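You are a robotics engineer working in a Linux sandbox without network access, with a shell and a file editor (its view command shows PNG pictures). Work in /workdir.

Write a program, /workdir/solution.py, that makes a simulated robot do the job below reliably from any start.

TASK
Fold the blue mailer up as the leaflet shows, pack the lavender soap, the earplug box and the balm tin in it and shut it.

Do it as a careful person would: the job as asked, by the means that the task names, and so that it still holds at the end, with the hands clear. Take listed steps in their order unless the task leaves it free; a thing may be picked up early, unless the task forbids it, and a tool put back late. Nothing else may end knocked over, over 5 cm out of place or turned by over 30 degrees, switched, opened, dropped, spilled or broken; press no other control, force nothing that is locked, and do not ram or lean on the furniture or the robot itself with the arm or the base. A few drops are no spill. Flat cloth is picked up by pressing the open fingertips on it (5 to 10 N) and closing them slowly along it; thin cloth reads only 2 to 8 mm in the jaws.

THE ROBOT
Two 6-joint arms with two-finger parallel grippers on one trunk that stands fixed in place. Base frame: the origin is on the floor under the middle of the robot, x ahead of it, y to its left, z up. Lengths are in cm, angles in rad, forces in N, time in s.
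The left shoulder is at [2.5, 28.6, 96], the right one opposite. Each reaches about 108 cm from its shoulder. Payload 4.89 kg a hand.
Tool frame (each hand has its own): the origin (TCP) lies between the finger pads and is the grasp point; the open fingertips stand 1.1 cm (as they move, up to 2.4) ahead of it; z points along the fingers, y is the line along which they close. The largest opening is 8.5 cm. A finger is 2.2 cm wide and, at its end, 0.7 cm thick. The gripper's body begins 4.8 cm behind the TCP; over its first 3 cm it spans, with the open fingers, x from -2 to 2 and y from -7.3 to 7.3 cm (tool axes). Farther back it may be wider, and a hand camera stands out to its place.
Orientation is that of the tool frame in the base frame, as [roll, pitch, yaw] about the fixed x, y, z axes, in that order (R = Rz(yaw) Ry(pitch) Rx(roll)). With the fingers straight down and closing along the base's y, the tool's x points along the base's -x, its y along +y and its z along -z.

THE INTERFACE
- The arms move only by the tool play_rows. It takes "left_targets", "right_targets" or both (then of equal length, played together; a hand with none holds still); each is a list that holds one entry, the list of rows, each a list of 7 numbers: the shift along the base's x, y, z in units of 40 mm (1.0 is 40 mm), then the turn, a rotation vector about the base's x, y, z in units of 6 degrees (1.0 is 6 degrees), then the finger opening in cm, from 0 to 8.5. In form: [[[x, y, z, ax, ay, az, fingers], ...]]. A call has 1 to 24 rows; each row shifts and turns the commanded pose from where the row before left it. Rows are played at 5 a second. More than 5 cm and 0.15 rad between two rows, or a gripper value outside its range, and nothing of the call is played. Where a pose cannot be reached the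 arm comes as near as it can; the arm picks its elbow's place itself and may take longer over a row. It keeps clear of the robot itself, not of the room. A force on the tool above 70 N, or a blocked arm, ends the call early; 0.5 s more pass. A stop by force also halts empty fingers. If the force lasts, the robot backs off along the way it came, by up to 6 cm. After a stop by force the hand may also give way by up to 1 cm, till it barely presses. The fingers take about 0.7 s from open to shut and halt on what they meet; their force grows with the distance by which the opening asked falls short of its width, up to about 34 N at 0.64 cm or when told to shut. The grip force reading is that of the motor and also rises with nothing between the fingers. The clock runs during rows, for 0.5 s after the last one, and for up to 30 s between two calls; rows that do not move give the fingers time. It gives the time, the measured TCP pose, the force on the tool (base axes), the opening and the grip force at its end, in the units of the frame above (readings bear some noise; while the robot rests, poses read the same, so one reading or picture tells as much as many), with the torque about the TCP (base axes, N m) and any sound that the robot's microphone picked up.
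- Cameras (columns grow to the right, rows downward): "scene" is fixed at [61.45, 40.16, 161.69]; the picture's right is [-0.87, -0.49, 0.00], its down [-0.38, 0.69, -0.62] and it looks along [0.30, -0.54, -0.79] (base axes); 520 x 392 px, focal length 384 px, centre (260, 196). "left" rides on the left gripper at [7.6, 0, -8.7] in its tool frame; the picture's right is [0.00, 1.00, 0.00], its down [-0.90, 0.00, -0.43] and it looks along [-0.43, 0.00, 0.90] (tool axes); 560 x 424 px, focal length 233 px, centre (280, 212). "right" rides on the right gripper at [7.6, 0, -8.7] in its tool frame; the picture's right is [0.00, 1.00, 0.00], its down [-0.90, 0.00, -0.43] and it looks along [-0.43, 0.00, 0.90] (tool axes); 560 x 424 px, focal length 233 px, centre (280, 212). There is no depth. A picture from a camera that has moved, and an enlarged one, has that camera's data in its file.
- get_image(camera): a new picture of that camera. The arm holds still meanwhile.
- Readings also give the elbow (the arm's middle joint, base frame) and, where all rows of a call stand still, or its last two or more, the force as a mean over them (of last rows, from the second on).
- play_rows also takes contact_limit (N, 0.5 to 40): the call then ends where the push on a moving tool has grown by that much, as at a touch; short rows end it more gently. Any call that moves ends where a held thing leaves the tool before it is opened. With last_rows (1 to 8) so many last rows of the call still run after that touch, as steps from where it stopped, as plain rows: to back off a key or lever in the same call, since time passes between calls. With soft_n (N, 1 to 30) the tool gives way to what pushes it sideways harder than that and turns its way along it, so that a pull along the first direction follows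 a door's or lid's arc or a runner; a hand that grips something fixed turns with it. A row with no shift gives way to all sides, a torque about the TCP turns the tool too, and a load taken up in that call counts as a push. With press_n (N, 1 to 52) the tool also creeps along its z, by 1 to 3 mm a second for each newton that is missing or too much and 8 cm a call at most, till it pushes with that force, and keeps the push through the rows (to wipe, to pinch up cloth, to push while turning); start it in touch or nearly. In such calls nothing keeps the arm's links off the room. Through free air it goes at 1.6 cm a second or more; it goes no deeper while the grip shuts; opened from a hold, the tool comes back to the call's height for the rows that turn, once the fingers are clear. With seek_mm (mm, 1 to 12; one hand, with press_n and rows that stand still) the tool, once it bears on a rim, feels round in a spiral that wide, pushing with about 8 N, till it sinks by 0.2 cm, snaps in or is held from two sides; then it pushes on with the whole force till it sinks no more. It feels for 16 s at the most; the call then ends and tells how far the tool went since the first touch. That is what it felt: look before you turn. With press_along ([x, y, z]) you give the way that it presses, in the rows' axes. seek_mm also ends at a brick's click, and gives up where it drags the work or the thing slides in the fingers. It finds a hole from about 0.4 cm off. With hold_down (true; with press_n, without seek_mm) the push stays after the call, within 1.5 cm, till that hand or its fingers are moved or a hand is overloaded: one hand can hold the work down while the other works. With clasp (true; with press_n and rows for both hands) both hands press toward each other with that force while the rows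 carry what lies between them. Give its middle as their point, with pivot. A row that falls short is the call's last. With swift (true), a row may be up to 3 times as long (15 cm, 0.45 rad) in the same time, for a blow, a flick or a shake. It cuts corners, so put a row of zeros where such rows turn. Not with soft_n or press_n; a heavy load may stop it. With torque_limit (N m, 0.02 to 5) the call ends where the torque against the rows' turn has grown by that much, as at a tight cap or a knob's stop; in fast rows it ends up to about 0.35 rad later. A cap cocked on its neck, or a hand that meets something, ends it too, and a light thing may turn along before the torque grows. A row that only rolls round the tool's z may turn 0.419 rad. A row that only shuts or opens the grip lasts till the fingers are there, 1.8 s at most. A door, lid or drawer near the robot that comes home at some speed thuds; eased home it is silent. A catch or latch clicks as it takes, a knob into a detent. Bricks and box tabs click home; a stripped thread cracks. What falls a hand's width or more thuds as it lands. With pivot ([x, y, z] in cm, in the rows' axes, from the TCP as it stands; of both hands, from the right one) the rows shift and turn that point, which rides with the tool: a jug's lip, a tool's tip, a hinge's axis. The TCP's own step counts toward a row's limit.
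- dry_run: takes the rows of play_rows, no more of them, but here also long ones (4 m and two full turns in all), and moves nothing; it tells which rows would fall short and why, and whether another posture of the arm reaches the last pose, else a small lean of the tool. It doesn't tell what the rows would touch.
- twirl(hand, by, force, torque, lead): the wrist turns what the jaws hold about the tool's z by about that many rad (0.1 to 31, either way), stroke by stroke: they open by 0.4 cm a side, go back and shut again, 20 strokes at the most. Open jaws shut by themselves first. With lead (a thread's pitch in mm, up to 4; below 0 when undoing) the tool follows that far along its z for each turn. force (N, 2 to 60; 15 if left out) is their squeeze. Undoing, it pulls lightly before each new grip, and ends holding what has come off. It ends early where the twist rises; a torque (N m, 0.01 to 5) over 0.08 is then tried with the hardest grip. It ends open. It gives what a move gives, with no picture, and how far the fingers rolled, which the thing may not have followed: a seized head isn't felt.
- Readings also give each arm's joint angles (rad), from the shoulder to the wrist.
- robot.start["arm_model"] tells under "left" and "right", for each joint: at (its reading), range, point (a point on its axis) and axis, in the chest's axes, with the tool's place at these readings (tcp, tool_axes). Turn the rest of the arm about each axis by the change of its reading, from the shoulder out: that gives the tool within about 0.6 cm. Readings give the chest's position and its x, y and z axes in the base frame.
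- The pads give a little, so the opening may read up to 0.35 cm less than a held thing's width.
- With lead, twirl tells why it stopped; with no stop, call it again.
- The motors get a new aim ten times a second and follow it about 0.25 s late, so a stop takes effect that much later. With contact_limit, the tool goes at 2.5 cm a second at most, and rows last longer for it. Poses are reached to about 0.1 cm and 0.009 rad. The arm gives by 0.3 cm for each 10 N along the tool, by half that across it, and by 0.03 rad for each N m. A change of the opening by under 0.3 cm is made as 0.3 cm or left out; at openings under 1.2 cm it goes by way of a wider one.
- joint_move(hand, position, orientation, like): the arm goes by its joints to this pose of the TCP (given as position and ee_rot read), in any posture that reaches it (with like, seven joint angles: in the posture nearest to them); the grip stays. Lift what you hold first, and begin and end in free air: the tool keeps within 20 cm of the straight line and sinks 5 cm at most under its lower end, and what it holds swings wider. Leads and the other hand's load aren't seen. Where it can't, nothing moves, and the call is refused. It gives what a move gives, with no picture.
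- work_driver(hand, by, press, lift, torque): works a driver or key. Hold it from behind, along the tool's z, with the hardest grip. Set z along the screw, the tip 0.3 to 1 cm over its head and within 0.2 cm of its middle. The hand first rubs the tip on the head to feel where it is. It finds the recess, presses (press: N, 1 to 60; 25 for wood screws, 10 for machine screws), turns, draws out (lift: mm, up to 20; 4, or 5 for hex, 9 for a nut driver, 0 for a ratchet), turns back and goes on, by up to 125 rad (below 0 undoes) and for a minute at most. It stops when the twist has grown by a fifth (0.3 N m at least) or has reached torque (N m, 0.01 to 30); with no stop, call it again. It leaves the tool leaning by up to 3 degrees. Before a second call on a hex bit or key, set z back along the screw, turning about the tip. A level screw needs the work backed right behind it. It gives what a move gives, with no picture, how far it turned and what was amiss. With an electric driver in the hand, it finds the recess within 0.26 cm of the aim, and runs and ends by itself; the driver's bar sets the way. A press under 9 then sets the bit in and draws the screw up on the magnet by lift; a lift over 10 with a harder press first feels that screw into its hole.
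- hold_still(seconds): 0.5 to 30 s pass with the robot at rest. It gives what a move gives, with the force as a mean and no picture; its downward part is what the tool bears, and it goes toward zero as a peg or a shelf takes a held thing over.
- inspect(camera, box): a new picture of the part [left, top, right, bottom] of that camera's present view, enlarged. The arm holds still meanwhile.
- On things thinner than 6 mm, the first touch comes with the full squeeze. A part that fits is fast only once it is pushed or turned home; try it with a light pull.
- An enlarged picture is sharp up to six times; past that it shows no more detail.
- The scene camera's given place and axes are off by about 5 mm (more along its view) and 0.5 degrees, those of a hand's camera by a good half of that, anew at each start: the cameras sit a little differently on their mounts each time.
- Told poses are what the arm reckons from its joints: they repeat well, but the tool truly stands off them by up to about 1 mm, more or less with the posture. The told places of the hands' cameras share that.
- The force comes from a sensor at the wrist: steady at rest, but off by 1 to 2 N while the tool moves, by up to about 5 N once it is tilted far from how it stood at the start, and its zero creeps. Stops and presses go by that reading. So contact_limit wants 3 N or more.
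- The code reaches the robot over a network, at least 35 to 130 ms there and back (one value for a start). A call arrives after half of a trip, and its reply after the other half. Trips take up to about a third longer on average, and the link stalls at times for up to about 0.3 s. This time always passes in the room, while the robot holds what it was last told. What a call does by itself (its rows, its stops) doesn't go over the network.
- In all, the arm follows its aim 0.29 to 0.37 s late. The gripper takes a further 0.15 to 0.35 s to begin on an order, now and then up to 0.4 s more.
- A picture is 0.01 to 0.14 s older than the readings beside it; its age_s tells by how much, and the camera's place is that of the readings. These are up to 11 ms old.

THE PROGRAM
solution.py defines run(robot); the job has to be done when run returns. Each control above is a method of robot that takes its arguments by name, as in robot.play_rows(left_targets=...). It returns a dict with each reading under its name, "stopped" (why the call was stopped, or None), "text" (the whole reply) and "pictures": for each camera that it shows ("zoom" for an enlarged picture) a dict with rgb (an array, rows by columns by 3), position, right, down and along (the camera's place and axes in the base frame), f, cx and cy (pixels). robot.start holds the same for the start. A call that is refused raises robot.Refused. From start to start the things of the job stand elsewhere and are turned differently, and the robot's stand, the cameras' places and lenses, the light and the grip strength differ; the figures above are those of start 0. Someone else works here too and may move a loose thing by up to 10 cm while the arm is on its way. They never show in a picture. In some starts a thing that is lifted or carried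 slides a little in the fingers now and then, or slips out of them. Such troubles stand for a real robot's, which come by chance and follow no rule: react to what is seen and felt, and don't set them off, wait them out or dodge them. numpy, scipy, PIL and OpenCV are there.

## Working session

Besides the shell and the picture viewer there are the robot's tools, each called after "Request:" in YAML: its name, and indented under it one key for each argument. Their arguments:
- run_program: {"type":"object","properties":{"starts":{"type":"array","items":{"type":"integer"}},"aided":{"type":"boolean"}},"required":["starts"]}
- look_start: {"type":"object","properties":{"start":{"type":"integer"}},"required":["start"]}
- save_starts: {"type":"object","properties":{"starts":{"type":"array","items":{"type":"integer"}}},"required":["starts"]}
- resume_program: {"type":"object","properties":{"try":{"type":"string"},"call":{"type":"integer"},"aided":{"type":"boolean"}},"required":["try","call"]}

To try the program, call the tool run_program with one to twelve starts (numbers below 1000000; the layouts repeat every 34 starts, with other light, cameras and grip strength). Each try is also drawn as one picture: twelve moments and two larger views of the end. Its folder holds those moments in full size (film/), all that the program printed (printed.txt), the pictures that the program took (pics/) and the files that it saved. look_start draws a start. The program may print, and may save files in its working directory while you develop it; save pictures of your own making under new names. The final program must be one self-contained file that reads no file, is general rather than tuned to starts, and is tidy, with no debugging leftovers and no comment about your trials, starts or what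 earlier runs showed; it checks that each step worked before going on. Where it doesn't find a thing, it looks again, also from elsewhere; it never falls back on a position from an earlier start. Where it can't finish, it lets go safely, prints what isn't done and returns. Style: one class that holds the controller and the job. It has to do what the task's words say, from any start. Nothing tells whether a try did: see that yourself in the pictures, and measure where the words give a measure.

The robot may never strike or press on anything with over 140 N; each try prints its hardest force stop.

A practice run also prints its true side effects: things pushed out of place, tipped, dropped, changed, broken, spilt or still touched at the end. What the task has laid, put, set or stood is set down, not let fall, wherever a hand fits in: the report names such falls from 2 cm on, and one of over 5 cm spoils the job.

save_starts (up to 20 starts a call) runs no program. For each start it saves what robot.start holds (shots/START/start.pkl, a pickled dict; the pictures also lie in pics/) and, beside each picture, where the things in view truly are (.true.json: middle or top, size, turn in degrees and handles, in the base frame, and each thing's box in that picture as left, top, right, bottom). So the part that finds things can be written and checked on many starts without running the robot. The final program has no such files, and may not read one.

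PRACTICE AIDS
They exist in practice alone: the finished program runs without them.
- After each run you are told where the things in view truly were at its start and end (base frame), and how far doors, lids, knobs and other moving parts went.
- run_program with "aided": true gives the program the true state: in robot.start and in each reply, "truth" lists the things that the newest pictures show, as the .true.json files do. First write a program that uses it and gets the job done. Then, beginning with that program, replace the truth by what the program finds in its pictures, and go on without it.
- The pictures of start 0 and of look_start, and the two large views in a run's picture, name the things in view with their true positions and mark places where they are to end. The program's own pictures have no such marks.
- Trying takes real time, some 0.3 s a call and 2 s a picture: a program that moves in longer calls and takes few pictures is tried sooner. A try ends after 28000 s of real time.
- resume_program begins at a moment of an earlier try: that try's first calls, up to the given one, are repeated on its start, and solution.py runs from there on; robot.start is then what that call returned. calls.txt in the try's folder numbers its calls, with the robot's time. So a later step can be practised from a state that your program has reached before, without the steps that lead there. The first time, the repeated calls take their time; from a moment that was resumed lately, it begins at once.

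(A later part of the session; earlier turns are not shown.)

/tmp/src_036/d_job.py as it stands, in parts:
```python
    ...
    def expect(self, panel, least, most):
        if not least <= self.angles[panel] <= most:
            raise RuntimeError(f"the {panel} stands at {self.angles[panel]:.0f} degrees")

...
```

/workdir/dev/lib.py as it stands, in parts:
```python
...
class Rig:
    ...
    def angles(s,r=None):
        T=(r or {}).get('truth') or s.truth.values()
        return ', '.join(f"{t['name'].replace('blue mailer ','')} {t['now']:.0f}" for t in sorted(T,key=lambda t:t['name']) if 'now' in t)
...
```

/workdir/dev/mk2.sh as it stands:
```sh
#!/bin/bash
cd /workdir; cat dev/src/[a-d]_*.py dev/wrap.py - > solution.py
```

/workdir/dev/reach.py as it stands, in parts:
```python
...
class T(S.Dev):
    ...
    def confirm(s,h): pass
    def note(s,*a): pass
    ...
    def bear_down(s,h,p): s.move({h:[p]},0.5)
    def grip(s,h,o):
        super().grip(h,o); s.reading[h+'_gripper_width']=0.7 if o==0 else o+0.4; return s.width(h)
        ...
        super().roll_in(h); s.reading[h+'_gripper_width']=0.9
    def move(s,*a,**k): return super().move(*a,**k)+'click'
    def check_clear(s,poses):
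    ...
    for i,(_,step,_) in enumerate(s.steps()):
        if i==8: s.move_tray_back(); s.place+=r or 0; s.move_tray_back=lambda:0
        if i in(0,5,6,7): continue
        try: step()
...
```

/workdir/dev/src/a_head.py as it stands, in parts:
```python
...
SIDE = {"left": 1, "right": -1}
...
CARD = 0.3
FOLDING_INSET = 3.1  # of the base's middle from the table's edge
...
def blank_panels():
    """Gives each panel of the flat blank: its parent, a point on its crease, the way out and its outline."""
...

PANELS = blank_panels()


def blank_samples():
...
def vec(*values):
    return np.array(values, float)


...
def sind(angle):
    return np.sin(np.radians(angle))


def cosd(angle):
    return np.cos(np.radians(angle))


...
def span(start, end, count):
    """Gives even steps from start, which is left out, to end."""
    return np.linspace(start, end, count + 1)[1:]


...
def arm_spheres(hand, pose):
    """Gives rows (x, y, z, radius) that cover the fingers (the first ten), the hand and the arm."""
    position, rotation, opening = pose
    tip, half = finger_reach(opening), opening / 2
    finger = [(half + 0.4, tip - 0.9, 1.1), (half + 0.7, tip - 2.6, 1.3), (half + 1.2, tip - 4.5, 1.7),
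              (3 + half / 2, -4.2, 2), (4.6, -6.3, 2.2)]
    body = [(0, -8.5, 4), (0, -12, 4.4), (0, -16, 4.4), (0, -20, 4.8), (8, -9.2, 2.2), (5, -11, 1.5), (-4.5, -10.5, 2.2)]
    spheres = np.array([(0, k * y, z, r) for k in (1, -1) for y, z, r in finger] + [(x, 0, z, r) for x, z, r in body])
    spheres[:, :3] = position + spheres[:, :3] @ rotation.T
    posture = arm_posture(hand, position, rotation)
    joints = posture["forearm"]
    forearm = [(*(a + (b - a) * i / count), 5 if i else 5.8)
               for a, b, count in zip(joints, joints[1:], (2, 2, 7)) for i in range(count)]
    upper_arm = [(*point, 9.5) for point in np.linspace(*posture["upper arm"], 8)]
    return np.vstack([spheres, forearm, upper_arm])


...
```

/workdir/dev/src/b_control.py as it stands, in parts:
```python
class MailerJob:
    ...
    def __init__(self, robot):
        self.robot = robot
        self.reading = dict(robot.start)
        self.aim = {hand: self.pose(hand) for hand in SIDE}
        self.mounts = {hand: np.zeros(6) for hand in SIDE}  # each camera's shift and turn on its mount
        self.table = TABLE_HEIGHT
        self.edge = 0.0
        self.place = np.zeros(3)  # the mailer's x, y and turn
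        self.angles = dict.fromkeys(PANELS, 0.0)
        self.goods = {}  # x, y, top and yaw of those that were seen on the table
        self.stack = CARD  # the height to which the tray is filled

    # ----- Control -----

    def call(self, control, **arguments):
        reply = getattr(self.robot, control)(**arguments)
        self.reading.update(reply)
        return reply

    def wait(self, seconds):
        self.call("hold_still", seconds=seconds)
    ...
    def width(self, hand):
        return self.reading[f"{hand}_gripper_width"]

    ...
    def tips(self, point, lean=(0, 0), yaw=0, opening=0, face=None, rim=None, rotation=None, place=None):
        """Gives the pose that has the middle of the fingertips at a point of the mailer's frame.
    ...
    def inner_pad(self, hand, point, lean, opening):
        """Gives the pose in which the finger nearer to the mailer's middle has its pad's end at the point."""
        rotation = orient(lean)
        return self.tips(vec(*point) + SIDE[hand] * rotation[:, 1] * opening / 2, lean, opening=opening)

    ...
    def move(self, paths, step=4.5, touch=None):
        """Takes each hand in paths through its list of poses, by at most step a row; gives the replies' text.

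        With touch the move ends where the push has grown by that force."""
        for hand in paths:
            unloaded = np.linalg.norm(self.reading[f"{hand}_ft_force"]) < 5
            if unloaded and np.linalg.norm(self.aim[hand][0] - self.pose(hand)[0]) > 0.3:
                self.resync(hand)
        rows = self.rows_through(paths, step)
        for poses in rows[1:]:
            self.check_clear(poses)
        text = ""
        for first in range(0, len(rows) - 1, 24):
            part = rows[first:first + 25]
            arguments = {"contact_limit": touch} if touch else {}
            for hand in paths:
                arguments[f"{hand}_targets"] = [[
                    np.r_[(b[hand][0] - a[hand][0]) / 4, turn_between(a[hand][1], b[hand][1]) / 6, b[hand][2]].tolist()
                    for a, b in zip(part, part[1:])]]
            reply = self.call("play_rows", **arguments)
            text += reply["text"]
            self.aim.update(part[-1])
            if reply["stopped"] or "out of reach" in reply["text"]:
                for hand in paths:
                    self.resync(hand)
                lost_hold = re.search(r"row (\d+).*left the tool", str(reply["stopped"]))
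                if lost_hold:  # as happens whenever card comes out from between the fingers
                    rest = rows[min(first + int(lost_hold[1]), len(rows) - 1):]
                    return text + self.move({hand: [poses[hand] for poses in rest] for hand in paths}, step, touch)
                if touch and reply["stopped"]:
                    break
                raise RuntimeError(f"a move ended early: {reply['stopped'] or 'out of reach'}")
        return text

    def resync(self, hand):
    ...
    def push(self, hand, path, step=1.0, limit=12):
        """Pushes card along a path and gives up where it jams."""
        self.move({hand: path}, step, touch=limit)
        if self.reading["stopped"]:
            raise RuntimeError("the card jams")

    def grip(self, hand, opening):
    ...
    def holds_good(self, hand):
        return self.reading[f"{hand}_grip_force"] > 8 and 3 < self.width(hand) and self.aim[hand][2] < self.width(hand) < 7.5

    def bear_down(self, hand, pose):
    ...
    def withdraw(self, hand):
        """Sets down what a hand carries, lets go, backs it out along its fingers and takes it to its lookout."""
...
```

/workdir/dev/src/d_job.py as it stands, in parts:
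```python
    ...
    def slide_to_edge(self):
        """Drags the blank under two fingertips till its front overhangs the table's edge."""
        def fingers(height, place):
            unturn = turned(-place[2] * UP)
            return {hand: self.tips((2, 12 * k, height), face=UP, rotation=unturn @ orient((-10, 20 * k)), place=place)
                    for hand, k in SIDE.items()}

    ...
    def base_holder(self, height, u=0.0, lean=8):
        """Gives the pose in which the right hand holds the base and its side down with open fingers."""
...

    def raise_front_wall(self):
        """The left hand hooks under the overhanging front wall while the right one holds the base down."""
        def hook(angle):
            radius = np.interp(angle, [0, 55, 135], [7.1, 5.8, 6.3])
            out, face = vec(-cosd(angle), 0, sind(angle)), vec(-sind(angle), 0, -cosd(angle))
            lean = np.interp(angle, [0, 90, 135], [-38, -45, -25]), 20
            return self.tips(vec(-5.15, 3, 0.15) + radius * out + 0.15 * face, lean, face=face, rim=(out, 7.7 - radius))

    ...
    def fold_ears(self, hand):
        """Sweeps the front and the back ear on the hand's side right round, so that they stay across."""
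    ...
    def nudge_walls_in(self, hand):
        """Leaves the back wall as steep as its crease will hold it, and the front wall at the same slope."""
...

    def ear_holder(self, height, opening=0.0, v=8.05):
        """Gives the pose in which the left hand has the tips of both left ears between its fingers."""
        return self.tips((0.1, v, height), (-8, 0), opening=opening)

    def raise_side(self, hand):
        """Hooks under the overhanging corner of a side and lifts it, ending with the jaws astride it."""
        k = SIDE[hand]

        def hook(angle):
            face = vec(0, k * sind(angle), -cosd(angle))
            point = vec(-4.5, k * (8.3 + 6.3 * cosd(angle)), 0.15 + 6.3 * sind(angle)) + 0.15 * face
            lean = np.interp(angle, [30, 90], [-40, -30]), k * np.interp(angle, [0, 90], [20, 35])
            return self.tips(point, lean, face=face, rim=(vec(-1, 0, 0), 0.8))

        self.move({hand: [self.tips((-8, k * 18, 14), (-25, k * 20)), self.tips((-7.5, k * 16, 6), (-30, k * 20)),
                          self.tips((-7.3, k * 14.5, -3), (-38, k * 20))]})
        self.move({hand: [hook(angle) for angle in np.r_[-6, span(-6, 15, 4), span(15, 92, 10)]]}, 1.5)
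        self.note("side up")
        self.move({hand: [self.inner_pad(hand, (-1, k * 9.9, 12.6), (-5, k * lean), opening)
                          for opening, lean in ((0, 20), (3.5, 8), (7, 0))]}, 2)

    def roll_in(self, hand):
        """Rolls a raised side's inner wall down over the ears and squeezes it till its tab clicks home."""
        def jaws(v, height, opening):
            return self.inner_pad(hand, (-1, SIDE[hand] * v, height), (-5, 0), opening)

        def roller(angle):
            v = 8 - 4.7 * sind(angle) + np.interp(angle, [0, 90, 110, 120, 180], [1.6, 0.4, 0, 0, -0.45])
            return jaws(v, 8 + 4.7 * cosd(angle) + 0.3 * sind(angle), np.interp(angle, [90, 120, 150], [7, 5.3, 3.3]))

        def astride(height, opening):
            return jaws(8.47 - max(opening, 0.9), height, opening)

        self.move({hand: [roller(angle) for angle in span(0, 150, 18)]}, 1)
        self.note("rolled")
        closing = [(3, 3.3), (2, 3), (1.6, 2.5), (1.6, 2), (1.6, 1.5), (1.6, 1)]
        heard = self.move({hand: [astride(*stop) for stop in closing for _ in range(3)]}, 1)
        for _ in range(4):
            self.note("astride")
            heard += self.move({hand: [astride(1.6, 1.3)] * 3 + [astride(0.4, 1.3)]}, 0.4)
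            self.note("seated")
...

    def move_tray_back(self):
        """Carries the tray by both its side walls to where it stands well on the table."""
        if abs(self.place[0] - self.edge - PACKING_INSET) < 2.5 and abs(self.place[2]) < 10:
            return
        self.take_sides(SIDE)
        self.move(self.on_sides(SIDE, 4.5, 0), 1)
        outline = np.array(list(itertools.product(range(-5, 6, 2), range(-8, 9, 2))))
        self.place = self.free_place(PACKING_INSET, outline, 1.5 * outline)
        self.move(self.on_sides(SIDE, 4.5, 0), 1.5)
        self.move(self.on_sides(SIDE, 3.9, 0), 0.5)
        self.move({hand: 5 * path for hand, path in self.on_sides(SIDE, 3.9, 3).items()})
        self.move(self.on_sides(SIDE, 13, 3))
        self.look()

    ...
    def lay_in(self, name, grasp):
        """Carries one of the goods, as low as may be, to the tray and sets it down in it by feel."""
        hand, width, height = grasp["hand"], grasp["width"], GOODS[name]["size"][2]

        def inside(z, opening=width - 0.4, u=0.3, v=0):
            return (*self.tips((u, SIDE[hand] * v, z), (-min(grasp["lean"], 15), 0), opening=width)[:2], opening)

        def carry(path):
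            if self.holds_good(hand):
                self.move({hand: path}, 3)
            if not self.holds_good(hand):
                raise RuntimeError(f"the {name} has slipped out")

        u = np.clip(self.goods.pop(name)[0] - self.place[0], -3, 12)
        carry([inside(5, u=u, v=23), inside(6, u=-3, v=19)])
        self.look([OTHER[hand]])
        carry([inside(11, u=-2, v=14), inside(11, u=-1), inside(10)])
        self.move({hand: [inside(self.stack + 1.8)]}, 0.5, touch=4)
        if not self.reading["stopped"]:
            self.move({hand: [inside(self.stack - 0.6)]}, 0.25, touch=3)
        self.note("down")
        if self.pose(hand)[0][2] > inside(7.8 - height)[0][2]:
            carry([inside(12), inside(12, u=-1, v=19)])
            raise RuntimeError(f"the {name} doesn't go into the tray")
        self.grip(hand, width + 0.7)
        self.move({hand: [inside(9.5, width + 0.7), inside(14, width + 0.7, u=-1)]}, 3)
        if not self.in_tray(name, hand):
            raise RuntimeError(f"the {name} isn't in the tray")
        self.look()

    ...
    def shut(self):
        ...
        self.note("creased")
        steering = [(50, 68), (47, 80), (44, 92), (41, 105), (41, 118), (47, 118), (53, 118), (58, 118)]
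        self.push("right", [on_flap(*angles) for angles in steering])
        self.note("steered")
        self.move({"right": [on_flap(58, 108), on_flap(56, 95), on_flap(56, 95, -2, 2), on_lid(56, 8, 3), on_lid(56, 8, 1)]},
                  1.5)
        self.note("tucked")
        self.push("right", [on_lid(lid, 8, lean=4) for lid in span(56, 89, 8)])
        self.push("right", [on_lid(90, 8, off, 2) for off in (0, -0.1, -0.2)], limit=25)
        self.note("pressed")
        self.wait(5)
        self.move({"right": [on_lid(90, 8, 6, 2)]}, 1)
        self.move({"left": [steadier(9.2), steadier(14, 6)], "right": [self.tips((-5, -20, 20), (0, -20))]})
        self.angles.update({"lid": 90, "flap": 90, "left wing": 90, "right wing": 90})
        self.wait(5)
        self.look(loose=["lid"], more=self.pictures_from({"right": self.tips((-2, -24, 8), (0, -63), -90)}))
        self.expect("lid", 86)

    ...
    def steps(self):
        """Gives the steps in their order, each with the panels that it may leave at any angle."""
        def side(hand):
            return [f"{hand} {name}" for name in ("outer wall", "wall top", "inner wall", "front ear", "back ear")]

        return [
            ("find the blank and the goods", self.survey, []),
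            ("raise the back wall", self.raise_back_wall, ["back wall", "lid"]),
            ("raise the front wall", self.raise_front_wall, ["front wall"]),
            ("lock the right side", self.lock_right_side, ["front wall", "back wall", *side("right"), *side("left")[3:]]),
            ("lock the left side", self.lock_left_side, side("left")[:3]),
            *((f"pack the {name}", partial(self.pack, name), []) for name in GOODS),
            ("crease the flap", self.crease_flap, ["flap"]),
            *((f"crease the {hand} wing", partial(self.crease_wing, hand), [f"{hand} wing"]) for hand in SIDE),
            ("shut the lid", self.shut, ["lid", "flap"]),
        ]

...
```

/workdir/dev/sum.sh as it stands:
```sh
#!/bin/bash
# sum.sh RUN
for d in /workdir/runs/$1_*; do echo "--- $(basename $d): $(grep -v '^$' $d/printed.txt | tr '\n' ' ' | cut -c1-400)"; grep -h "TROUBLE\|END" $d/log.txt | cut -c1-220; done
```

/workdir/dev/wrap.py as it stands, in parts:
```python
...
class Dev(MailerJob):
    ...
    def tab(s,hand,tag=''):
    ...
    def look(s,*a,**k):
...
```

```bash
cd /workdir && cp -r dev/src dev/src_037 && python3 - <<'P'
a=open('dev/src/a_head.py').read()
a=a.replace("(*point, 9.5) for point","(*point, 8) for point")
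a=a.replace('''        self.stack = CARD  # the height to which the tray is filled
''','''        self.stack = CARD  # the height to which the tray is filled
        self.clicks = 0
''')
open('dev/src/a_head.py','w').write(a)

b=open('dev/src/b_control.py').read()
b=b.replace('''        self.reading.update(reply)
        return reply
''','''        self.reading.update(reply)
        self.clicks += len(re.findall(r"heard:.*click", reply["text"]))
        return reply
''')
b=b.replace('''by at most step a row; gives the replies' text.''','''by at most step a row.''')
b=b.replace('''        text = ""
''','').replace('''            text += reply["text"]
''','')
b=b.replace('''                    return text + self.move({hand: [poses[hand] for poses in rest] for hand in paths}, step, touch)
                if touch and reply["stopped"]:
                    break
                raise RuntimeError(f"a move ended early: {reply['stopped'] or 'out of reach'}")
        return text
''','''                    self.move({hand: [poses[hand] for poses in rest] for hand in paths}, step, touch)
                elif not (touch and reply["stopped"]):
                    raise RuntimeError(f"a move ended early: {reply['stopped'] or 'out of reach'}")
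                return
''')
b=b.replace('''        """Pushes card along a path and gives up where it jams."""
        self.move({hand: path}, step, touch=limit)
        if self.reading["stopped"]:
            raise RuntimeError("the card jams")
''','''        """Takes a hand along a path among the card and gives up where it jams."""
        self.move({hand: path}, step, touch=limit)
        if self.reading["stopped"]:
            raise RuntimeError(f"the {hand} hand is held up")
''')
b=b.replace('''        return self.reading[f"{hand}_grip_force"] > 8 and 3 < self.width(hand) and self.aim[hand][2] < self.width(hand) < 7.5
''','''        return self.reading[f"{hand}_grip_force"] > 2 and max(3, self.aim[hand][2] + 0.17) < self.width(hand) < 7.5
''')
open('dev/src/b_control.py','w').write(b)

s=open('dev/src/d_job.py').read()
i=s.index('    def ear_holder('); j=s.index('    def move_tray_back(')
s=s[:i]+'''    def ear_holder(self, height, opening=0.0, v=8.05):
        """Gives the pose in which the left hand has the tips of both left ears between its fingers."""
        return self.tips((0.1, v, height), (-8, 0), opening=opening)

    def hold_ears(self):
        """Pinches the left ears and draws them down, which pulls the front and back walls upright."""
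        if self.width("left") > 0.15:
            return
        self.move({"left": [self.ear_holder(13, 4, 7.8)]}, 3)
        self.push("left", [self.ear_holder(1.4, 4, 7.8)], 0.5)
        self.note("round ears")
        self.move({"left": [self.ear_holder(1.4, opening) for opening in (2.5, 1.5)]})
        if not 0.15 < self.grip("left", 0) < 0.8:
            raise RuntimeError("the left ears aren't across")
        self.move({"left": [self.ear_holder(-0.5)]}, 0.3)
        self.note("drawn down")
        self.angles.update({"front wall": 88, "back wall": 88, "left front ear": 91, "left back ear": 91})

    def fold_left_ears(self):
        self.slide_to_edge()
        self.move({"right": [self.base_holder(14), self.base_holder(9)]})
        self.confirm(["right"])
        self.move({"right": [self.base_holder(1.5)]})
        self.bear_down("right", self.base_holder(-0.9))
        self.fold_ears("left")
        self.nudge_walls_in("left")
        self.hold_ears()
        self.move({"right": [self.base_holder(3), self.base_holder(14)]})
        self.look(["right"])

    def fold_right_ears(self):
        self.hold_ears()
        self.fold_ears("right")
        self.look(["right"], ["right front ear", "right back ear"])
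        self.expect("right front ear", 70)
        self.expect("right back ear", 70)
        self.angles.update({"right front ear": 99, "right back ear": 99})

    def overhangs(self, hand):
        """Tells whether there is room for a finger between the table's edge and the front corner of a side."""
        return -2.8 < self.tips((-4.5, SIDE[hand] * 14.5, 0))[0][0] - self.edge < -0.5

    def is_flat(self, hand):
        return self.angles[f"{hand} outer wall"] < 25

    def raise_side(self, hand):
        """Hooks under the overhanging corner of a side and creases it, so that it stays half way up."""
        k = SIDE[hand]

        def hook(angle, u=-4.5):
            face = vec(0, k * sind(angle), -cosd(angle))
            point = vec(u, k * (8.3 + 6.3 * cosd(angle)), 0.15 + 6.3 * sind(angle)) + 0.15 * face
            lean = np.interp(angle, [30, 90], [-40, -30]), k * np.interp(angle, [0, 90], [20, 35])
            return self.tips(point, lean, face=face, rim=(vec(-1, 0, 0), 0.8))

        if not self.overhangs(hand):
            raise RuntimeError(f"the {hand} side doesn't overhang the table's edge")
        above = self.tips((-10, k * 19, 14), (-25, k * 20))
        self.move({hand: [above, self.tips((-7.5, k * 16, 6), (-30, k * 20)), self.tips((-7.3, k * 14.5, -3), (-38, k * 20))]})
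        self.move({hand: [hook(angle) for angle in np.r_[-6, span(-6, 15, 4), span(15, 90, 10)]]}, 1.5)
        self.note("side up")
        self.move({hand: [hook(angle) for angle in span(90, 32, 6)] + [hook(32, -9), above]}, 3)
        self.angles[f"{hand} outer wall"] = 50
        self.look([hand], [f"{hand} outer wall"])
        self.expect(f"{hand} outer wall", 32)

    def stand_side_up(self, hand):
        """Pushes a creased side upright from outside and opens the jaws over it."""
        k = SIDE[hand]

        def pusher(angle):
            out, face = vec(0, k * cosd(angle), sind(angle)), vec(0, k * sind(angle), -cosd(angle))
            lean = -5, k * np.interp(angle, [30, 88], [58, 22])
            return self.tips(vec(-1, k * 8.3, 0.15) + 12.6 * out + 0.15 * face, lean, face=face, rim=(out, 3.65))

        self.move({hand: [self.tips((-1, k * 26, 15), (-5, k * 55)), self.tips((-1, k * 25, 6), (-5, k * 58)), pusher(30)]}, 3)
        self.move({hand: [pusher(angle) for angle in span(30, 86, 12)]}, 1.5)
        self.move({hand: [self.inner_pad(hand, (-1, k * 9.9, 12.6), (-5, k * lean), opening)
                          for opening, lean in ((0, 20), (3.5, 8), (7, 0))]}, 2)
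        self.note("stood up")

    def roll_in(self, hand):
        """Rolls an upright side's inner wall down over the ears and works its tab into the slot."""
        k, clicks = SIDE[hand], self.clicks

        def roller(angle):
            v = 8 - 4.7 * sind(angle) + np.interp(angle, [0, 90, 110, 120, 180], [1.6, 0.4, 0, 0, -0.45])
            point = -1, k * v, 8 + 4.7 * cosd(angle) + 0.3 * sind(angle)
            return self.inner_pad(hand, point, (-5, 0), np.interp(angle, [90, 120, 150], [7, 5.3, 3.3]))

        def astride(height, opening):
            return self.tips((-1, k * (8.47 - max(opening, 0.9) / 2), height), (-5, 0), opening=opening)

        def set_side(*angles):
            self.angles.update({f"{hand} {name}": angle for name, angle in zip(SIDE_PANELS, angles)})

        self.push(hand, [roller(angle) for angle in span(0, 150, 18)], limit=20)
        self.note("rolled")
        set_side(90, 80, 100, 90, 90)
        closing = [(3, 3.3), (2, 3), (1.6, 2.5), (1.6, 2), (1.6, 1.5)]
        self.push(hand, [astride(*stop) for stop in closing for _ in range(3)], limit=30)
        for pinch in range(8):
            self.move({hand: [astride(1.6, 1.5)] * 4 + [astride(1.6, 0.3)] * 6})
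            self.tab(hand, "pinched")
            if self.width(hand) < 1.06 or pinch % 3 == 2:  # pressed down before it is over its slot, the tab jams
                self.move({hand: [astride(1.6, 1.4)] * 4 + [astride(0.45, 1.4)]}, 0.4)
                self.tab(hand, "seated")
                self.move({hand: [astride(0.45, 0.3)] * 6})
                self.tab(hand, "squeezed")
                if self.clicks > clicks:
                    set_side(90, 90, 90, 90, 90)
                    return
                self.grip(hand, 1.5)
        raise RuntimeError(f"the {hand} tab doesn't click")

    def lock_right_side(self):
        """Closes the right side while the left hand holds the front and back walls upright by their ears."""
        if self.is_flat("right") and self.width("left") < 0.15:
            self.slide_to_edge()
        self.hold_ears()
        if self.is_flat("right"):
            self.raise_side("right")
        self.stand_side_up("right")
        self.move({"left": [self.ear_holder(0.7)]}, 0.3)  # lets the walls back from under the wall's top
        self.note("eased")
        self.roll_in("right")

    def on_sides(self, hands, height, opening):
        """Gives a path of one pose for each hand, with its jaws astride its side wall."""
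        return {hand: [self.tips((-1, 8 * SIDE[hand], height), (-8, 0), opening=opening)] for hand in hands}

    def take_sides(self, hands):
        """Grips the side walls from above; a hand may be on its wall already."""
        for hand in hands:
            if self.width(hand) > 0.5:
                self.grip(hand, 3)
            else:
                self.move(self.on_sides([hand], 13, 3))
                self.confirm([hand])
            self.push(hand, self.on_sides([hand], 4, 3)[hand], 0.5)
            if not 0.6 < self.grip(hand, 0) < 1.4:
                raise RuntimeError(f"the {hand} wall isn't between the fingers")

    def lock_left_side(self):
        """Closes the left side while the right hand holds the tray by its right wall."""
        self.withdraw("left")
        if self.width("right") < 0.5:
            self.take_sides(["right"])
        self.look(["left"])
        if self.is_flat("left"):
            if not self.overhangs("left"):
                self.take_sides(["right"])
                self.place = vec(self.edge + FOLDING_INSET, self.place[1], 0)
                self.move(self.on_sides(["right"], 4, 0), 1)
                self.look(["left"])
            self.raise_side("left")
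        self.stand_side_up("left")
        self.roll_in("left")

'''+s[j:]
s=s.replace('''        carry([inside(5, u=u, v=23), inside(6, u=-3, v=19)])''','''        carry([inside(4.5, u=u, v=23), inside(4.5, u=-3, v=19)])''')
s=s.replace("for off in (0, -0.1, -0.2)]","for off in (0, -0.15, -0.33)]").replace('self.expect("lid", 86)','self.expect("lid", 84)')
s=s.replace('''        def side(hand):
            return [f"{hand} {name}" for name in ("outer wall", "wall top", "inner wall", "front ear", "back ear")]

''','''        left, right = ([f"{hand} {name}" for name in SIDE_PANELS] for hand in SIDE)
        walls = ["front wall", "back wall"]
''')
s=s.replace('''            ("lock the right side", self.lock_right_side, ["front wall", "back wall", *side("right"), *side("left")[3:]]),
            ("lock the left side", self.lock_left_side, side("left")[:3]),
''','''            ("fold the left ears", self.fold_left_ears, walls + left[3:]),
            ("fold the right ears", self.fold_right_ears, walls + right[3:]),
            ("lock the right side", self.lock_right_side, walls + right[:3]),
            ("lock the left side", self.lock_left_side, left[:3]),
''')
open('dev/src/d_job.py','w').write(s)
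a=open('dev/src/a_head.py').read()
a=a.replace('''PANELS = blank_panels()
''','''PANELS = blank_panels()
SIDE_PANELS = ("outer wall", "wall top", "inner wall", "front ear", "back ear")
''')
open('dev/src/a_head.py','w').write(a)
r=open('dev/reach.py').read()
r=r.replace("    def move(s,*a,**k): return super().move(*a,**k)+'click'","    def tab(s,*a): s.clicks+=1\n    def hold_ears(s):\n        super().hold_ears(); s.reading['left_gripper_width']=0.3")
r=r.replace("if i==8:","if i==10:").replace("if i in(0,5,6,7)","if i in(0,7,8,9)")
open('dev/reach.py','w').write(r)
P
echo 'def run(robot): Dev(robot).go()' | dev/mk2.sh; timeout 560 python3 dev/reach.py sweep 57,-34 57,-27 57,-15 57,-4 57,4 62,-26 62,-4 62,4 2>&1 | cut -c1-700
```

```text
Traceback (most recent call last):
  File "/workdir/dev/reach.py", line 57, in <module>
    try: step()
         ~~~~^^
  File "/workdir/solution.py", line 729, in raise_back_wall
    self.move({"left": [tipper(8)], "right": [slider(-11, 8)]})
    ~~~~~~~~~^^^^^^^^^^^^^^^^^^^^^^^^^^^^^^^^^^^^^^^^^^^^^^^^^^
  File "/workdir/solution.py", line 362, in move
    reply = self.call("play_rows", **arguments)
  File "/workdir/dev/reach.py", line 15, in call
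    def call(s,c,**k): return S.MailerJob.call(s,c,**k)
                              ~~~~~~~~~~~~~~~~^^^^^^^^^
  File "/workdir/solution.py", line 270, in call
    self.clicks += len(re.findall(r"heard:.*click", reply["text"]))
    ^^^^^^^^^^^
AttributeError: 'T' object has no attribute 'clicks'
```

```bash
cd /workdir && python3 - <<'P'
b=open('dev/src/b_control.py').read()
b=b.replace('''        self.stack = CARD  # the height to which the tray is filled
''','''        self.stack = CARD  # the height to which the tray is filled
        self.clicks = 0
''')
open('dev/src/b_control.py','w').write(b)
P
grep -n "self.clicks = 0" dev/src/*.py
echo 'def run(robot): Dev(robot).go()' | dev/mk2.sh; timeout 560 python3 dev/reach.py sweep 57,-34 57,-27 57,-15 57,-4 57,4 62,-26 62,-4 62,4 2>&1 | cut -c1-700
```

```text
dev/src/b_control.py:17:        self.clicks = 0
57,-34 []
57,-27 ["raise_side:880 the right arm can't reach there"]
57,-15 ["raise_side:880 the right arm can't reach there"]
57,-4 []
57,4 []
62,-26 []
62,-4 []
62,4 []
```

```bash
cd /workdir && sed -i 's/hook(32, -9)/hook(32, -7.6)/; s/above = self.tips((-10, k \* 19, 14)/above = self.tips((-8, k * 18, 14)/' dev/src/d_job.py
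echo 'def run(robot): Dev(robot).go()' | dev/mk2.sh; timeout 560 python3 dev/reach.py sweep 57,-34 57,-30 57,-27 57,-22 57,-18 57,-15 57,-10 57,4 2>&1 | cut -c1-400
```

```text
57,-34 []
57,-30 []
57,-27 []
57,-22 ["raise_side:880 the right arm can't reach there"]
57,-18 ["raise_side:880 the right arm can't reach there"]
57,-15 ["raise_side:880 the right arm can't reach there"]
57,-10 []
57,4 []
```

```bash
cd /workdir && python3 - <<'P'
s=open('dev/src/d_job.py').read()
s=s.replace('''        def hook(angle, u=-4.5):
            face = vec(0, k * sind(angle), -cosd(angle))
            point = vec(u, k''','''        def hook(angle):
            face = vec(0, k * sind(angle), -cosd(angle))
            point = vec(-4.5, k''')
s=s.replace('''        above = self.tips((-8, k * 18, 14), (-25, k * 20))
        self.move({hand: [above, self.tips((-7.5, k * 16, 6), (-30, k * 20)), self.tips((-7.3, k * 14.5, -3), (-38, k * 20))]})
''','''        way_in = [self.tips((-8, k * 18, 14), (-25, k * 20)), self.tips((-7.5, k * 16, 6), (-30, k * 20))]
        self.move({hand: [*way_in, self.tips((-7.3, k * 14.5, -3), (-38, k * 20))]})
''')
s=s.replace("span(90, 32, 6)] + [hook(32, -7.6), above]}, 3)","span(90, 32, 6)] + way_in[::-1]}, 3)")
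open('dev/src/d_job.py','w').write(s)
P
echo 'def run(robot): Dev(robot).go()' | dev/mk2.sh; timeout 560 python3 dev/reach.py sweep 57,-34 57,-27 57,-22 57,-18 57,-15 57,-10 57,4 2>&1 | cut -c1-400
```

```text
57,-34 []
57,-27 []
57,-22 []
57,-18 []
57,-15 []
57,-10 []
57,4 []
```

Request:
run_program:
  starts: [11,29,7,15]
  aided: true

```text
start 11: the program ran to its end; ended at 438 s after 208 calls; force stops 0; side effects: none; picture: runs/041_start11/film.png
truly, at the start (base frame, cm): blue mailer middle [72.5, -37.4, 74.1], turned -41.0 degrees; lavender soap middle [74.5, -5.7, 75.8], turned -17.0 degrees; blue mailer inside top [72.8, -37.1, 74.3], turned -41.0 degrees; earplug box middle [77.1, 2.7, 75.7], turned -17.0 degrees; balm tin middle [73.9, -70.7, 75.7], turned -139.0 degrees; blue mailer left front ear middle [59.0, -37.3, 74.1], turned to -0.0 degrees (shut 90.0, open 0.0); blue mailer front wall middle [66.6, -44.2, 74.1], turned to 0.0 degrees (shut 90.0, open 0.0); blue mailer left wall top middle [60.2, -26.6, 74.2], turned to 0.0 degrees (shut 90.0, open 0.0); blue mailer left inner wall middle [57.1, -24.0, 74.2], turned to -0.0 degrees (shut 90.0, open 0.0); blue mailer left outer wall middle [63.4, -29.4, 74.2], turned to 0.0 degrees (shut 90.0, open 0.0); blue mailer right front ear middle [74.4, -50.9, 74.1], turned to -0.0 degrees (shut 90.0, open 0.0); blue mailer left back ear middle [70.6, -24.0, 74.1], turned to 0.0 degrees (shut 90.0, open 0.0)
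truly, at the end (base frame, cm): blue mailer middle [66.4, -26.9, 79.6], turned -75.0 degrees; lavender soap middle [61.9, -1.9, 74.9], turned 0.0 degrees; earplug box middle [77.1, 2.7, 75.7], turned -17.0 degrees; balm tin middle [73.9, -70.7, 75.7], turned -139.0 degrees; long cork mat middle [75.8, -1.7, 74.4], turned 73.0 degrees; blue mailer right front ear middle [72.1, -33.8, 82.2], turned to 89.5 degrees (shut 90.0, open 0.0); blue mailer left wall top middle [71.9, -17.2, 79.9], turned to 86.5 degrees (shut 90.0, open 0.0); blue mailer left outer wall middle [68.1, -17.9, 79.9], turned to 89.7 degrees (shut 90.0, open 0.0); blue mailer right outer wall middle [72.3, -34.0, 79.3], turned to 89.6 degrees (shut 90.0, open 0.0); blue mailer right inner wall middle [72.2, -33.3, 79.3], turned to 91.7 degrees (shut 90.0, open 0.0); blue mailer left lid wing middle [76.1, -13.9, 74.9], turned to 1.9 degrees (shut 90.0, open 0.0); blue mailer right wall top middle [75.9, -32.7, 79.4], turned to 87.8 degrees (shut 90.0, open 0.0); small cork mat middle [73.9, -70.7, 74.4], turned -49.0 degrees; blue mailer front wall middle [70.1, -26.1, 84.8], turned to 89.5 degrees (shut 90.0, open 0.0); blue mailer right lid wing middle [81.1, -33.3, 74.2], turned to 1.4 degrees (shut 90.0, open 0.0); blue mailer lid middle [78.7, -23.5, 74.5], turned to 0.6 degrees (shut 90.0, open 0.0)
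truly, parts that move: blue mailer left front ear turns from 90 (shut) to 0 (open) degrees: -0 at the start, -2.2 to 164.3 on the way, 89.5 at the end; blue mailer front wall turns from 90 (shut) to 0 (open) degrees: 0 at the start, -6.4 to 135.7 on the way, 89.5 at the end; blue mailer left wall top turns from 90 (shut) to 0 (open) degrees: 0 at the start, 0 to 98.7 on the way, 86.5 at the end; blue mailer left inner wall turns from 90 (shut) to 0 (open) degrees: -0 at the start, -0 to 99.9 on the way, 92.9 at the end; blue mailer left outer wall turns from 90 (shut) to 0 (open) degrees: 0 at the start, -2 to 90.1 on the way, 89.7 at the end; blue mailer right front ear turns from 90 (shut) to 0 (open) degrees: -0 at the start, -2.2 to 172 on the way, 89.5 at the end; blue mailer left back ear turns from 90 (shut) to 0 (open) degrees: 0 at the start, -2.2 to 164.8 on the way, 89.5 at the end; blue mailer left lid wing turns from 90 (shut) to 0 (open) degrees: 0 at the start, -0.1 to 1.9 on the way, 1.9 at the end
While clearing the hands: the mailer isn't seen as it should be
While clearing the hands: the mailer isn't seen as it should be
While clearing the hands: the mailer isn't seen as it should be
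Stopped: the left arm can't reach there. Not done: pack the lavender soap, pack the earplug box, pack the balm tin, crease the flap, crease the left wing, crease the right wing, shut the lid.

start 29: the program ran to its end; ended at 441 s after 202 calls; force stops 0; side effects: none; picture: runs/041_start29/film.png
truly, at the start (base frame, cm): blue mailer middle [70.0, -35.2, 74.1], turned -111.0 degrees; lavender soap middle [85.8, -8.3, 75.8], turned -30.0 degrees; blue mailer inside top [70.4, -35.3, 74.3], turned -111.0 degrees; earplug box middle [90.3, -0.7, 75.7], turned -30.0 degrees; balm tin middle [72.2, -70.6, 75.7], turned 76.0 degrees; blue mailer right inner wall middle [62.7, -54.2, 74.1], turned to 0.0 degrees (shut 90.0, open 0.0); blue mailer right wall top middle [64.1, -50.4, 74.1], turned to 0.0 degrees (shut 90.0, open 0.0); blue mailer right outer wall middle [65.6, -46.5, 74.1], turned to -0.0 degrees (shut 90.0, open 0.0); blue mailer right front ear middle [58.1, -41.5, 74.1], turned to -0.0 degrees (shut 90.0, open 0.0); blue mailer right back ear middle [74.6, -47.9, 74.1], turned to -0.0 degrees (shut 90.0, open 0.0); blue mailer front wall middle [61.7, -31.9, 74.1], turned to 0.0 degrees (shut 90.0, open 0.0); small cork mat middle [72.2, -70.6, 74.4], turned 166.0 degrees; blue mailer right lid wing middle [82.9, -50.9, 74.1], turned to 0.0 degrees (shut 90.0, open 0.0); blue mailer back wall middle [78.5, -38.4, 74.1], turned to -0.0 degrees (shut 90.0, open 0.0); blue mailer lid middle [86.7, -41.6, 74.1], turned to -0.0 degrees (shut 90.0, open 0.0); blue mailer left front ear middle [65.5, -22.4, 74.1], turned to -0.0 degrees (shut 90.0, open 0.0)
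truly, at the end (base frame, cm): blue mailer middle [36.8, 4.6, 8.3], turned -121.0 degrees; lavender soap middle [59.3, -21.7, 74.9], turned -7.0 degrees; blue mailer inside top [36.8, 4.7, 7.9], turned -121.0 degrees; earplug box middle [90.3, -0.7, 75.7], turned -30.0 degrees; balm tin middle [72.2, -70.6, 75.7], turned 76.0 degrees; long cork mat middle [88.0, -4.7, 74.4], turned 60.0 degrees
truly, parts that move: blue mailer right inner wall turns from 90 (shut) to 0 (open) degrees: 0 at the start, -0.1 to 104.5 on the way, 87.1 at the end; blue mailer right wall top turns from 90 (shut) to 0 (open) degrees: 0 at the start, 0 to 98.6 on the way, 92.4 at the end; blue mailer right outer wall turns from 90 (shut) to 0 (open) degrees: -0 at the start, -0 to 90.3 on the way, 89.7 at the end; blue mailer right front ear turns from 90 (shut) to 0 (open) degrees: -0 at the start, -0 to 172 on the way, 89.5 at the end; blue mailer right back ear turns from 90 (shut) to 0 (open) degrees: -0 at the start, -2.9 to 172 on the way, 89.5 at the end; blue mailer front wall turns from 90 (shut) to 0 (open) degrees: 0 at the start, -6.6 to 133.8 on the way, 89.5 at the end; blue mailer right lid wing turns from 90 (shut) to 0 (open) degrees: 0 at the start, -7.8 to 1.3 on the way, 1.3 at the end; blue mailer back wall turns from 90 (shut) to 0 (open) degrees: -0 at the start, -0.9 to 136.1 on the way, 90.3 at the end
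While clearing the hands: a move ended early: out of reach
While clearing the hands: the right arm can't reach there
While clearing the hands: the right arm can't reach there
While clearing the hands: a move ended early: out of reach
While clearing the hands: the right arm can't reach there
While clearing the hands: the right arm can't reach there
Stopped: the left arm can't reach there. Not done: pack the lavender soap, pack the earplug box, pack the balm tin, crease the flap, crease the left wing, crease the right wing, shut the lid.

start 7: the program ran to its end; ended at 647 s after 292 calls; force stops 0; side effects: none; picture: runs/041_start7/film.png
truly, at the start (base frame, cm): blue mailer middle [72.3, -20.1, 74.1], turned -65.0 degrees; lavender soap middle [91.8, 12.3, 75.8], turned -166.0 degrees; blue mailer inside top [72.7, -19.9, 74.3], turned -65.0 degrees; earplug box middle [93.9, 3.8, 75.7], turned -166.0 degrees; balm tin middle [87.1, -51.3, 75.7], turned 51.0 degrees; blue mailer right front ear middle [68.6, -33.1, 74.1], turned to -0.0 degrees (shut 90.0, open 0.0); blue mailer front wall middle [64.2, -23.8, 74.1], turned to 0.0 degrees (shut 90.0, open 0.0); blue mailer left inner wall middle [63.8, -1.5, 74.2], turned to -0.0 degrees (shut 90.0, open 0.0); blue mailer right outer wall middle [77.4, -31.2, 74.1], turned to -0.0 degrees (shut 90.0, open 0.0); blue mailer right wall top middle [79.2, -35.0, 74.1], turned to 0.0 degrees (shut 90.0, open 0.0); blue mailer right inner wall middle [80.9, -38.7, 74.1], turned to 0.0 degrees (shut 90.0, open 0.0); blue mailer left wall top middle [65.5, -5.2, 74.2], turned to 0.0 degrees (shut 90.0, open 0.0); blue mailer left outer wall middle [67.2, -9.0, 74.2], turned to 0.0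 degrees (shut 90.0, open 0.0); blue mailer left back ear middle [76.1, -7.0, 74.1], turned to 0.0 degrees (shut 90.0, open 0.0); blue mailer left front ear middle [60.0, -14.4, 74.1], turned to -0.0 degrees (shut 90.0, open 0.0); blue mailer left lid wing middle [84.2, -3.6, 74.1], turned to 0.0 degrees (shut 90.0, open 0.0)
truly, at the end (base frame, cm): blue mailer left wall top middle [69.8, 3.8, 81.9], turned to 87.1 degrees (shut 90.0, open 0.0); blue mailer right wall top middle [70.0, -12.2, 81.9], turned to 85.1 degrees (shut 90.0, open 0.0); blue mailer left outer wall middle [69.8, 4.1, 78.0], turned to 89.7 degrees (shut 90.0, open 0.0); blue mailer left lid wing middle [70.0, 2.9, 79.0], turned to 92.2 degrees (shut 90.0, open 0.0); blue mailer right outer wall middle [70.0, -12.6, 78.0], turned to 89.7 degrees (shut 90.0, open 0.0); blue mailer right lid wing middle [70.1, -11.3, 79.1], turned to 92.1 degrees (shut 90.0, open 0.0); blue mailer left inner wall middle [69.8, 3.4, 78.1], turned to 92.4 degrees (shut 90.0, open 0.0); blue mailer right inner wall middle [70.0, -11.9, 78.1], turned to 94.3 degrees (shut 90.0, open 0.0); blue mailer lid middle [69.9, -4.2, 81.9], turned to 88.7 degrees (shut 90.0, open 0.0); blue mailer front wall middle [64.7, -4.3, 78.0], turned to 89.3 degrees (shut 90.0, open 0.0); blue mailer back wall middle [75.0, -4.1, 78.0], turned to 91.0 degrees (shut 90.0, open 0.0); small cork mat middle [87.1, -51.3, 74.4], turned 141.0 degrees; long cork mat middle [92.8, 8.2, 74.4], turned -76.0 degrees
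truly, parts that move: blue mailer right front ear turns from 90 (shut) to 0 (open) degrees: -0 at the start, -2.1 to 172 on the way, 89.5 at the end; blue mailer front wall turns from 90 (shut) to 0 (open) degrees: 0 at the start, -6.8 to 135.6 on the way, 89.3 at the end; blue mailer left inner wall turns from 90 (shut) to 0 (open) degrees: -0 at the start, -0 to 108.4 on the way, 92.4 at the end; blue mailer right outer wall turns from 90 (shut) to 0 (open) degrees: -0 at the start, -0 to 90.3 on the way, 89.7 at the end; blue mailer right wall top turns from 90 (shut) to 0 (open) degrees: 0 at the start, 0 to 98.4 on the way, 85.1 at the end; blue mailer right inner wall turns from 90 (shut) to 0 (open) degrees: 0 at the start, 0 to 109.8 on the way, 94.3 at the end; blue mailer left wall top turns from 90 (shut) to 0 (open) degrees: 0 at the start, 0 to 99.3 on the way, 87.1 at the end; blue mailer left outer wall turns from 90 (shut) to 0 (open) degrees: 0 at the start, 0 to 90.3 on the way, 89.7 at the end
The mailer is folded, packed and shut.

start 15: the program ran to its end; ended at 769 s after 378 calls; force stops 0; side effects: none; picture: runs/041_start15/film.png
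truly, at the start (base frame, cm): blue mailer middle [76.1, -18.8, 74.1], turned -130.0 degrees; lavender soap middle [79.5, 12.4, 75.8], turned -24.0 degrees; blue mailer inside top [76.4, -19.1, 74.3], turned -130.0 degrees; earplug box middle [83.1, 20.4, 75.7], turned -24.0 degrees; balm tin middle [80.8, -51.5, 75.7], turned -34.0 degrees; blue mailer right inner wall middle [62.9, -34.5, 74.1], turned to -0.0 degrees (shut 90.0, open 0.0); blue mailer right wall top middle [65.6, -31.4, 74.1], turned to -0.0 degrees (shut 90.0, open 0.0); blue mailer right outer wall middle [68.3, -28.2, 74.1], turned to -0.0 degrees (shut 90.0, open 0.0); blue mailer right front ear middle [62.7, -21.0, 74.1], turned to -0.0 degrees (shut 90.0, open 0.0); blue mailer right back ear middle [76.3, -32.4, 74.1], turned to -0.0 degrees (shut 90.0, open 0.0); long cork mat middle [81.2, 16.2, 74.4], turned 66.0 degrees; blue mailer left front ear middle [76.0, -5.3, 74.1], turned to -0.0 degrees (shut 90.0, open 0.0); blue mailer front wall middle [69.3, -13.1, 74.1], turned to 0.0 degrees (shut 90.0, open 0.0); small cork mat middle [80.8, -51.5, 74.4], turned 56.0 degrees; blue mailer right lid wing middle [83.2, -37.9, 74.1], turned to 0.0 degrees (shut 90.0, open 0.0); blue mailer back wall middle [83.0, -24.7, 74.1], turned to -0.0 degrees (shut 90.0, open 0.0)
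truly, at the end (base frame, cm): blue mailer left wall top middle [70.1, 4.6, 81.9], turned to 87.6 degrees (shut 90.0, open 0.0); blue mailer right wall top middle [70.0, -11.5, 81.9], turned to 88.4 degrees (shut 90.0, open 0.0); blue mailer left outer wall middle [70.1, 4.9, 78.0], turned to 89.7 degrees (shut 90.0, open 0.0); blue mailer right outer wall middle [70.0, -11.8, 78.0], turned to 89.7 degrees (shut 90.0, open 0.0); blue mailer left lid wing middle [70.3, 3.7, 79.0], turned to 90.9 degrees (shut 90.0, open 0.0); blue mailer right lid wing middle [70.2, -10.6, 79.0], turned to 91.0 degrees (shut 90.0, open 0.0); long cork mat middle [81.2, 16.2, 74.4], turned 66.0 degrees; blue mailer left inner wall middle [70.1, 4.2, 78.1], turned to 91.8 degrees (shut 90.0, open 0.0); blue mailer right inner wall middle [70.0, -11.1, 78.1], turned to 91.1 degrees (shut 90.0, open 0.0); blue mailer lid middle [70.1, -3.5, 81.8], turned to 89.2 degrees (shut 90.0, open 0.0); small cork mat middle [80.8, -51.5, 74.4], turned 56.0 degrees; blue mailer front wall middle [64.9, -3.4, 78.0], turned to 89.3 degrees (shut 90.0, open 0.0); blue mailer back wall middle [75.1, -3.5, 78.0], turned to 91.0 degrees (shut 90.0, open 0.0)
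truly, parts that move: blue mailer right inner wall turns from 90 (shut) to 0 (open) degrees: -0 at the start, -0 to 101.2 on the way, 91.1 at the end; blue mailer right wall top turns from 90 (shut) to 0 (open) degrees: -0 at the start, -0 to 98.8 on the way, 88.4 at the end; blue mailer right outer wall turns from 90 (shut) to 0 (open) degrees: -0 at the start, -0 to 90.1 on the way, 89.7 at the end; blue mailer right front ear turns from 90 (shut) to 0 (open) degrees: -0 at the start, -0.2 to 172 on the way, 89.5 at the end; blue mailer right back ear turns from 90 (shut) to 0 (open) degrees: -0 at the start, -3.3 to 172 on the way, 89.5 at the end; blue mailer left front ear turns from 90 (shut) to 0 (open) degrees: -0 at the start, -0.1 to 165.6 on the way, 89.5 at the end; blue mailer front wall turns from 90 (shut) to 0 (open) degrees: 0 at the start, -6.3 to 134.2 on the way, 89.3 at the end; blue mailer right lid wing turns from 90 (shut) to 0 (open) degrees: 0 at the start, 0 to 159.6 on the way, 91 at the end
The mailer is folded, packed and shut.
```

```bash
cd /workdir && for s in 11 29; do echo "-- $s"; sed -n '/== pack/,$p' runs/041_start$s/log.txt | grep -v "share" | cut -c1-170 | sed 's/; the commanded pose .*//' | head -16; done; dev/sum.sh 041 | tail -12
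```

```text
-- 11
== pack ('lavender soap',) #130
#144 t=357 look FW=88 BW=88 L=3 |  | d -0.0 -0.1 0 | L 2 -3 -3 w0.00 R -1 -3 -1 w0.00
#147 t=364 lavender soap seen [ 74.58  -5.67 -16.96] |  | d -0.0 -0.1 0 | L -0 1 4 w7.25 R -1 -2 -1 w0.00
#149 t=366 lavender soap seen [ 74.66  -5.69 -17.21] |  | d 1.3 -6.0 15 | L -0 0 1 w7.33 R -2 -2 -1 w0.00
   #151 stopped in row 9 (left hand): touch
#151 t=370 ground 1.01 |  | d 1.4 -6.0 15 | L 0 -0 2 w7.25 R -1 -2 -1 w0.00
#153 t=373 gripped |  | d 1.4 -6.0 15 | L 0 0 0 w4.81 R -1 -2 -1 w0.00
#161 t=382 TROUBLE the mailer isn't seen as it should be |  | d -8.9 -1.2 145 | L -1 0 -0 w4.81 R -1 -2 -2 w0.00
   #165 stopped in row 13 (left hand): touch
#177 t=405 TROUBLE the left arm can't reach there |  | d -9.8 -1.2 173 | L 2 -2 -3 w0.00 R -1 -3 -1 w0.00
#192 t=421 TROUBLE the left arm can't reach there |  | d -9.6 -1.1 169 | L 2 -2 -2 w0.00 R -1 -3 -1 w0.00
#207 t=437 END |  | d -9.6 -3.2 173 | L 2 -2 -3 w0.00 R -0 -3 -1 w0.00
-- 29
== pack ('lavender soap',) #129
#143 t=342 look FW=88 BW=88 |  | d 0.1 -0.0 -0 | L 0 1 -1 w0.00 R 2 2 -2 w0.00
#146 t=349 lavender soap seen [ 85.84  -8.3  -30.35] |  | d 0.1 -0.0 -0 | L -0 1 -1 w0.00 R 0 0 1 w7.24
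#148 t=351 lavender soap seen [ 85.85  -8.27 -30.53] |  | d 0.1 -0.0 -0 | L 0 1 -1 w0.00 R 0 -0 1 w7.24
   #150 stopped in row 9 (right hand): touch
#150 t=355 ground 1.09 | L=64 LWg=-8 RWg=-8 | d 1.8 0.1 -0 | L 0 1 -1 w0.00 R 1 0 1 w7.24
#152 t=358 gripped | L=56 | d 1.3 0.2 -0 | L 0 1 -1 w0.00 R 0 -0 0 w4.80
#160 t=367 TROUBLE the mailer isn't seen as it should be | L=31 | d -0.1 -0.2 -2 | L -0 2 -2 w0.00 R 1 -0 -0 w4.80
   #161 stopped in row 12 (right hand): touch
#167 t=381 look FW=88 BW=88 | L=31 | d -0.0 0.0 -1 | L -0 1 -1 w0.00 R 1 2 -2 w0.00
#170 t=390 in tray [ 62.02 -23.     0.08] | L=24 | d -9.5 7.9 4 | L -0 0 -2 w0.32 R 1 2 -2 w0.00
#170 t=390 in tray [ 62.02 -23.     0.08] | L=24 | d -9.5 7.9 4 | L -0 0 -2 w0.32 R 1 2 -2 w0.00
#176 t=399 lavender soap seen [ 61.71 -23.16   0.16] | L=24 | d 11.8 38.7 -83 | L 0 0 -1 w0.28 R 0 0 1 w7.20
#178 t=400 lavender soap seen [ 61.56 -23.11   0.23] | L=24 | d 11.8 38.7 -83 | L -0 0 -1 w0.28 R 1 -0 1 w7.20
   #180 stopped in row 11 (right hand): touch
#180 t=405 ground 0.20 | L=24 | d 11.7 38.7 -83 | L -0 0 -1 w0.28 R 1 0 2 w7.20
#207 t=437 END |  | d -9.6 -3.2 173 | L 2 -2 -3 w0.00 R -0 -3 -1 w0.00
--- 041_start15: The mailer is folded, packed and shut. 
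#172 t=380 TROUBLE the mailer isn't seen as it should be |  | d 0.5 -0.1 -1 | L -0 -0 -1 w4.79 R 0 1 0 w0.00
#220 t=457 TROUBLE a finger met something beside the lavender soap |  | d 0.1 -0.1 -0 | L -0 -1 1 w7.24 R -0 0 -0 w0.00
#377 t=769 END | L=89 F=90 LWg=91 RWg=91 | d 0.2 -0.1 0 | L -4 2 -2 w0.00 R 1 0 -0 w0.00
--- 041_start29: While clearing the hands: a move ended early: out of reach While clearing the hands: the right arm can't reach there While clearing the hands: the right arm can't reach there While clearing the hands: a move ended early: out of reach While clearing the hands: the right arm can't reach there While clearing the hands: the right arm can't reach there Stopped: the left arm can't reach there. Not done:
#160 t=367 TROUBLE the mailer isn't seen as it should be | L=31 | d -0.1 -0.2 -2 | L -0 2 -2 w0.00 R 1 -0 -0 w4.80
#190 t=419 TROUBLE the mailer isn't seen as it should be | L=24 | d 2.6 4.8 17 | L 0 0 -2 w0.32 R 1 0 -0 w4.80
#196 t=432 TROUBLE the left arm can't reach there | L=24 | d 7.5 -1.8 -13 | L -0 2 -1 w0.00 R 1 0 0 w6.04
#201 t=441 END | L=24 | d 7.5 -1.8 -13 | L 0 1 -1 w0.00 R 0 0 0 w7.24
--- 041_start7: The mailer is folded, packed and shut. 
#291 t=646 END | L=89 F=91 LWg=92 RWg=92 RWT=85 | d -0.1 0.2 0 | L -2 -0 -2 w0.00 R -3 4 -1 w0.00
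```

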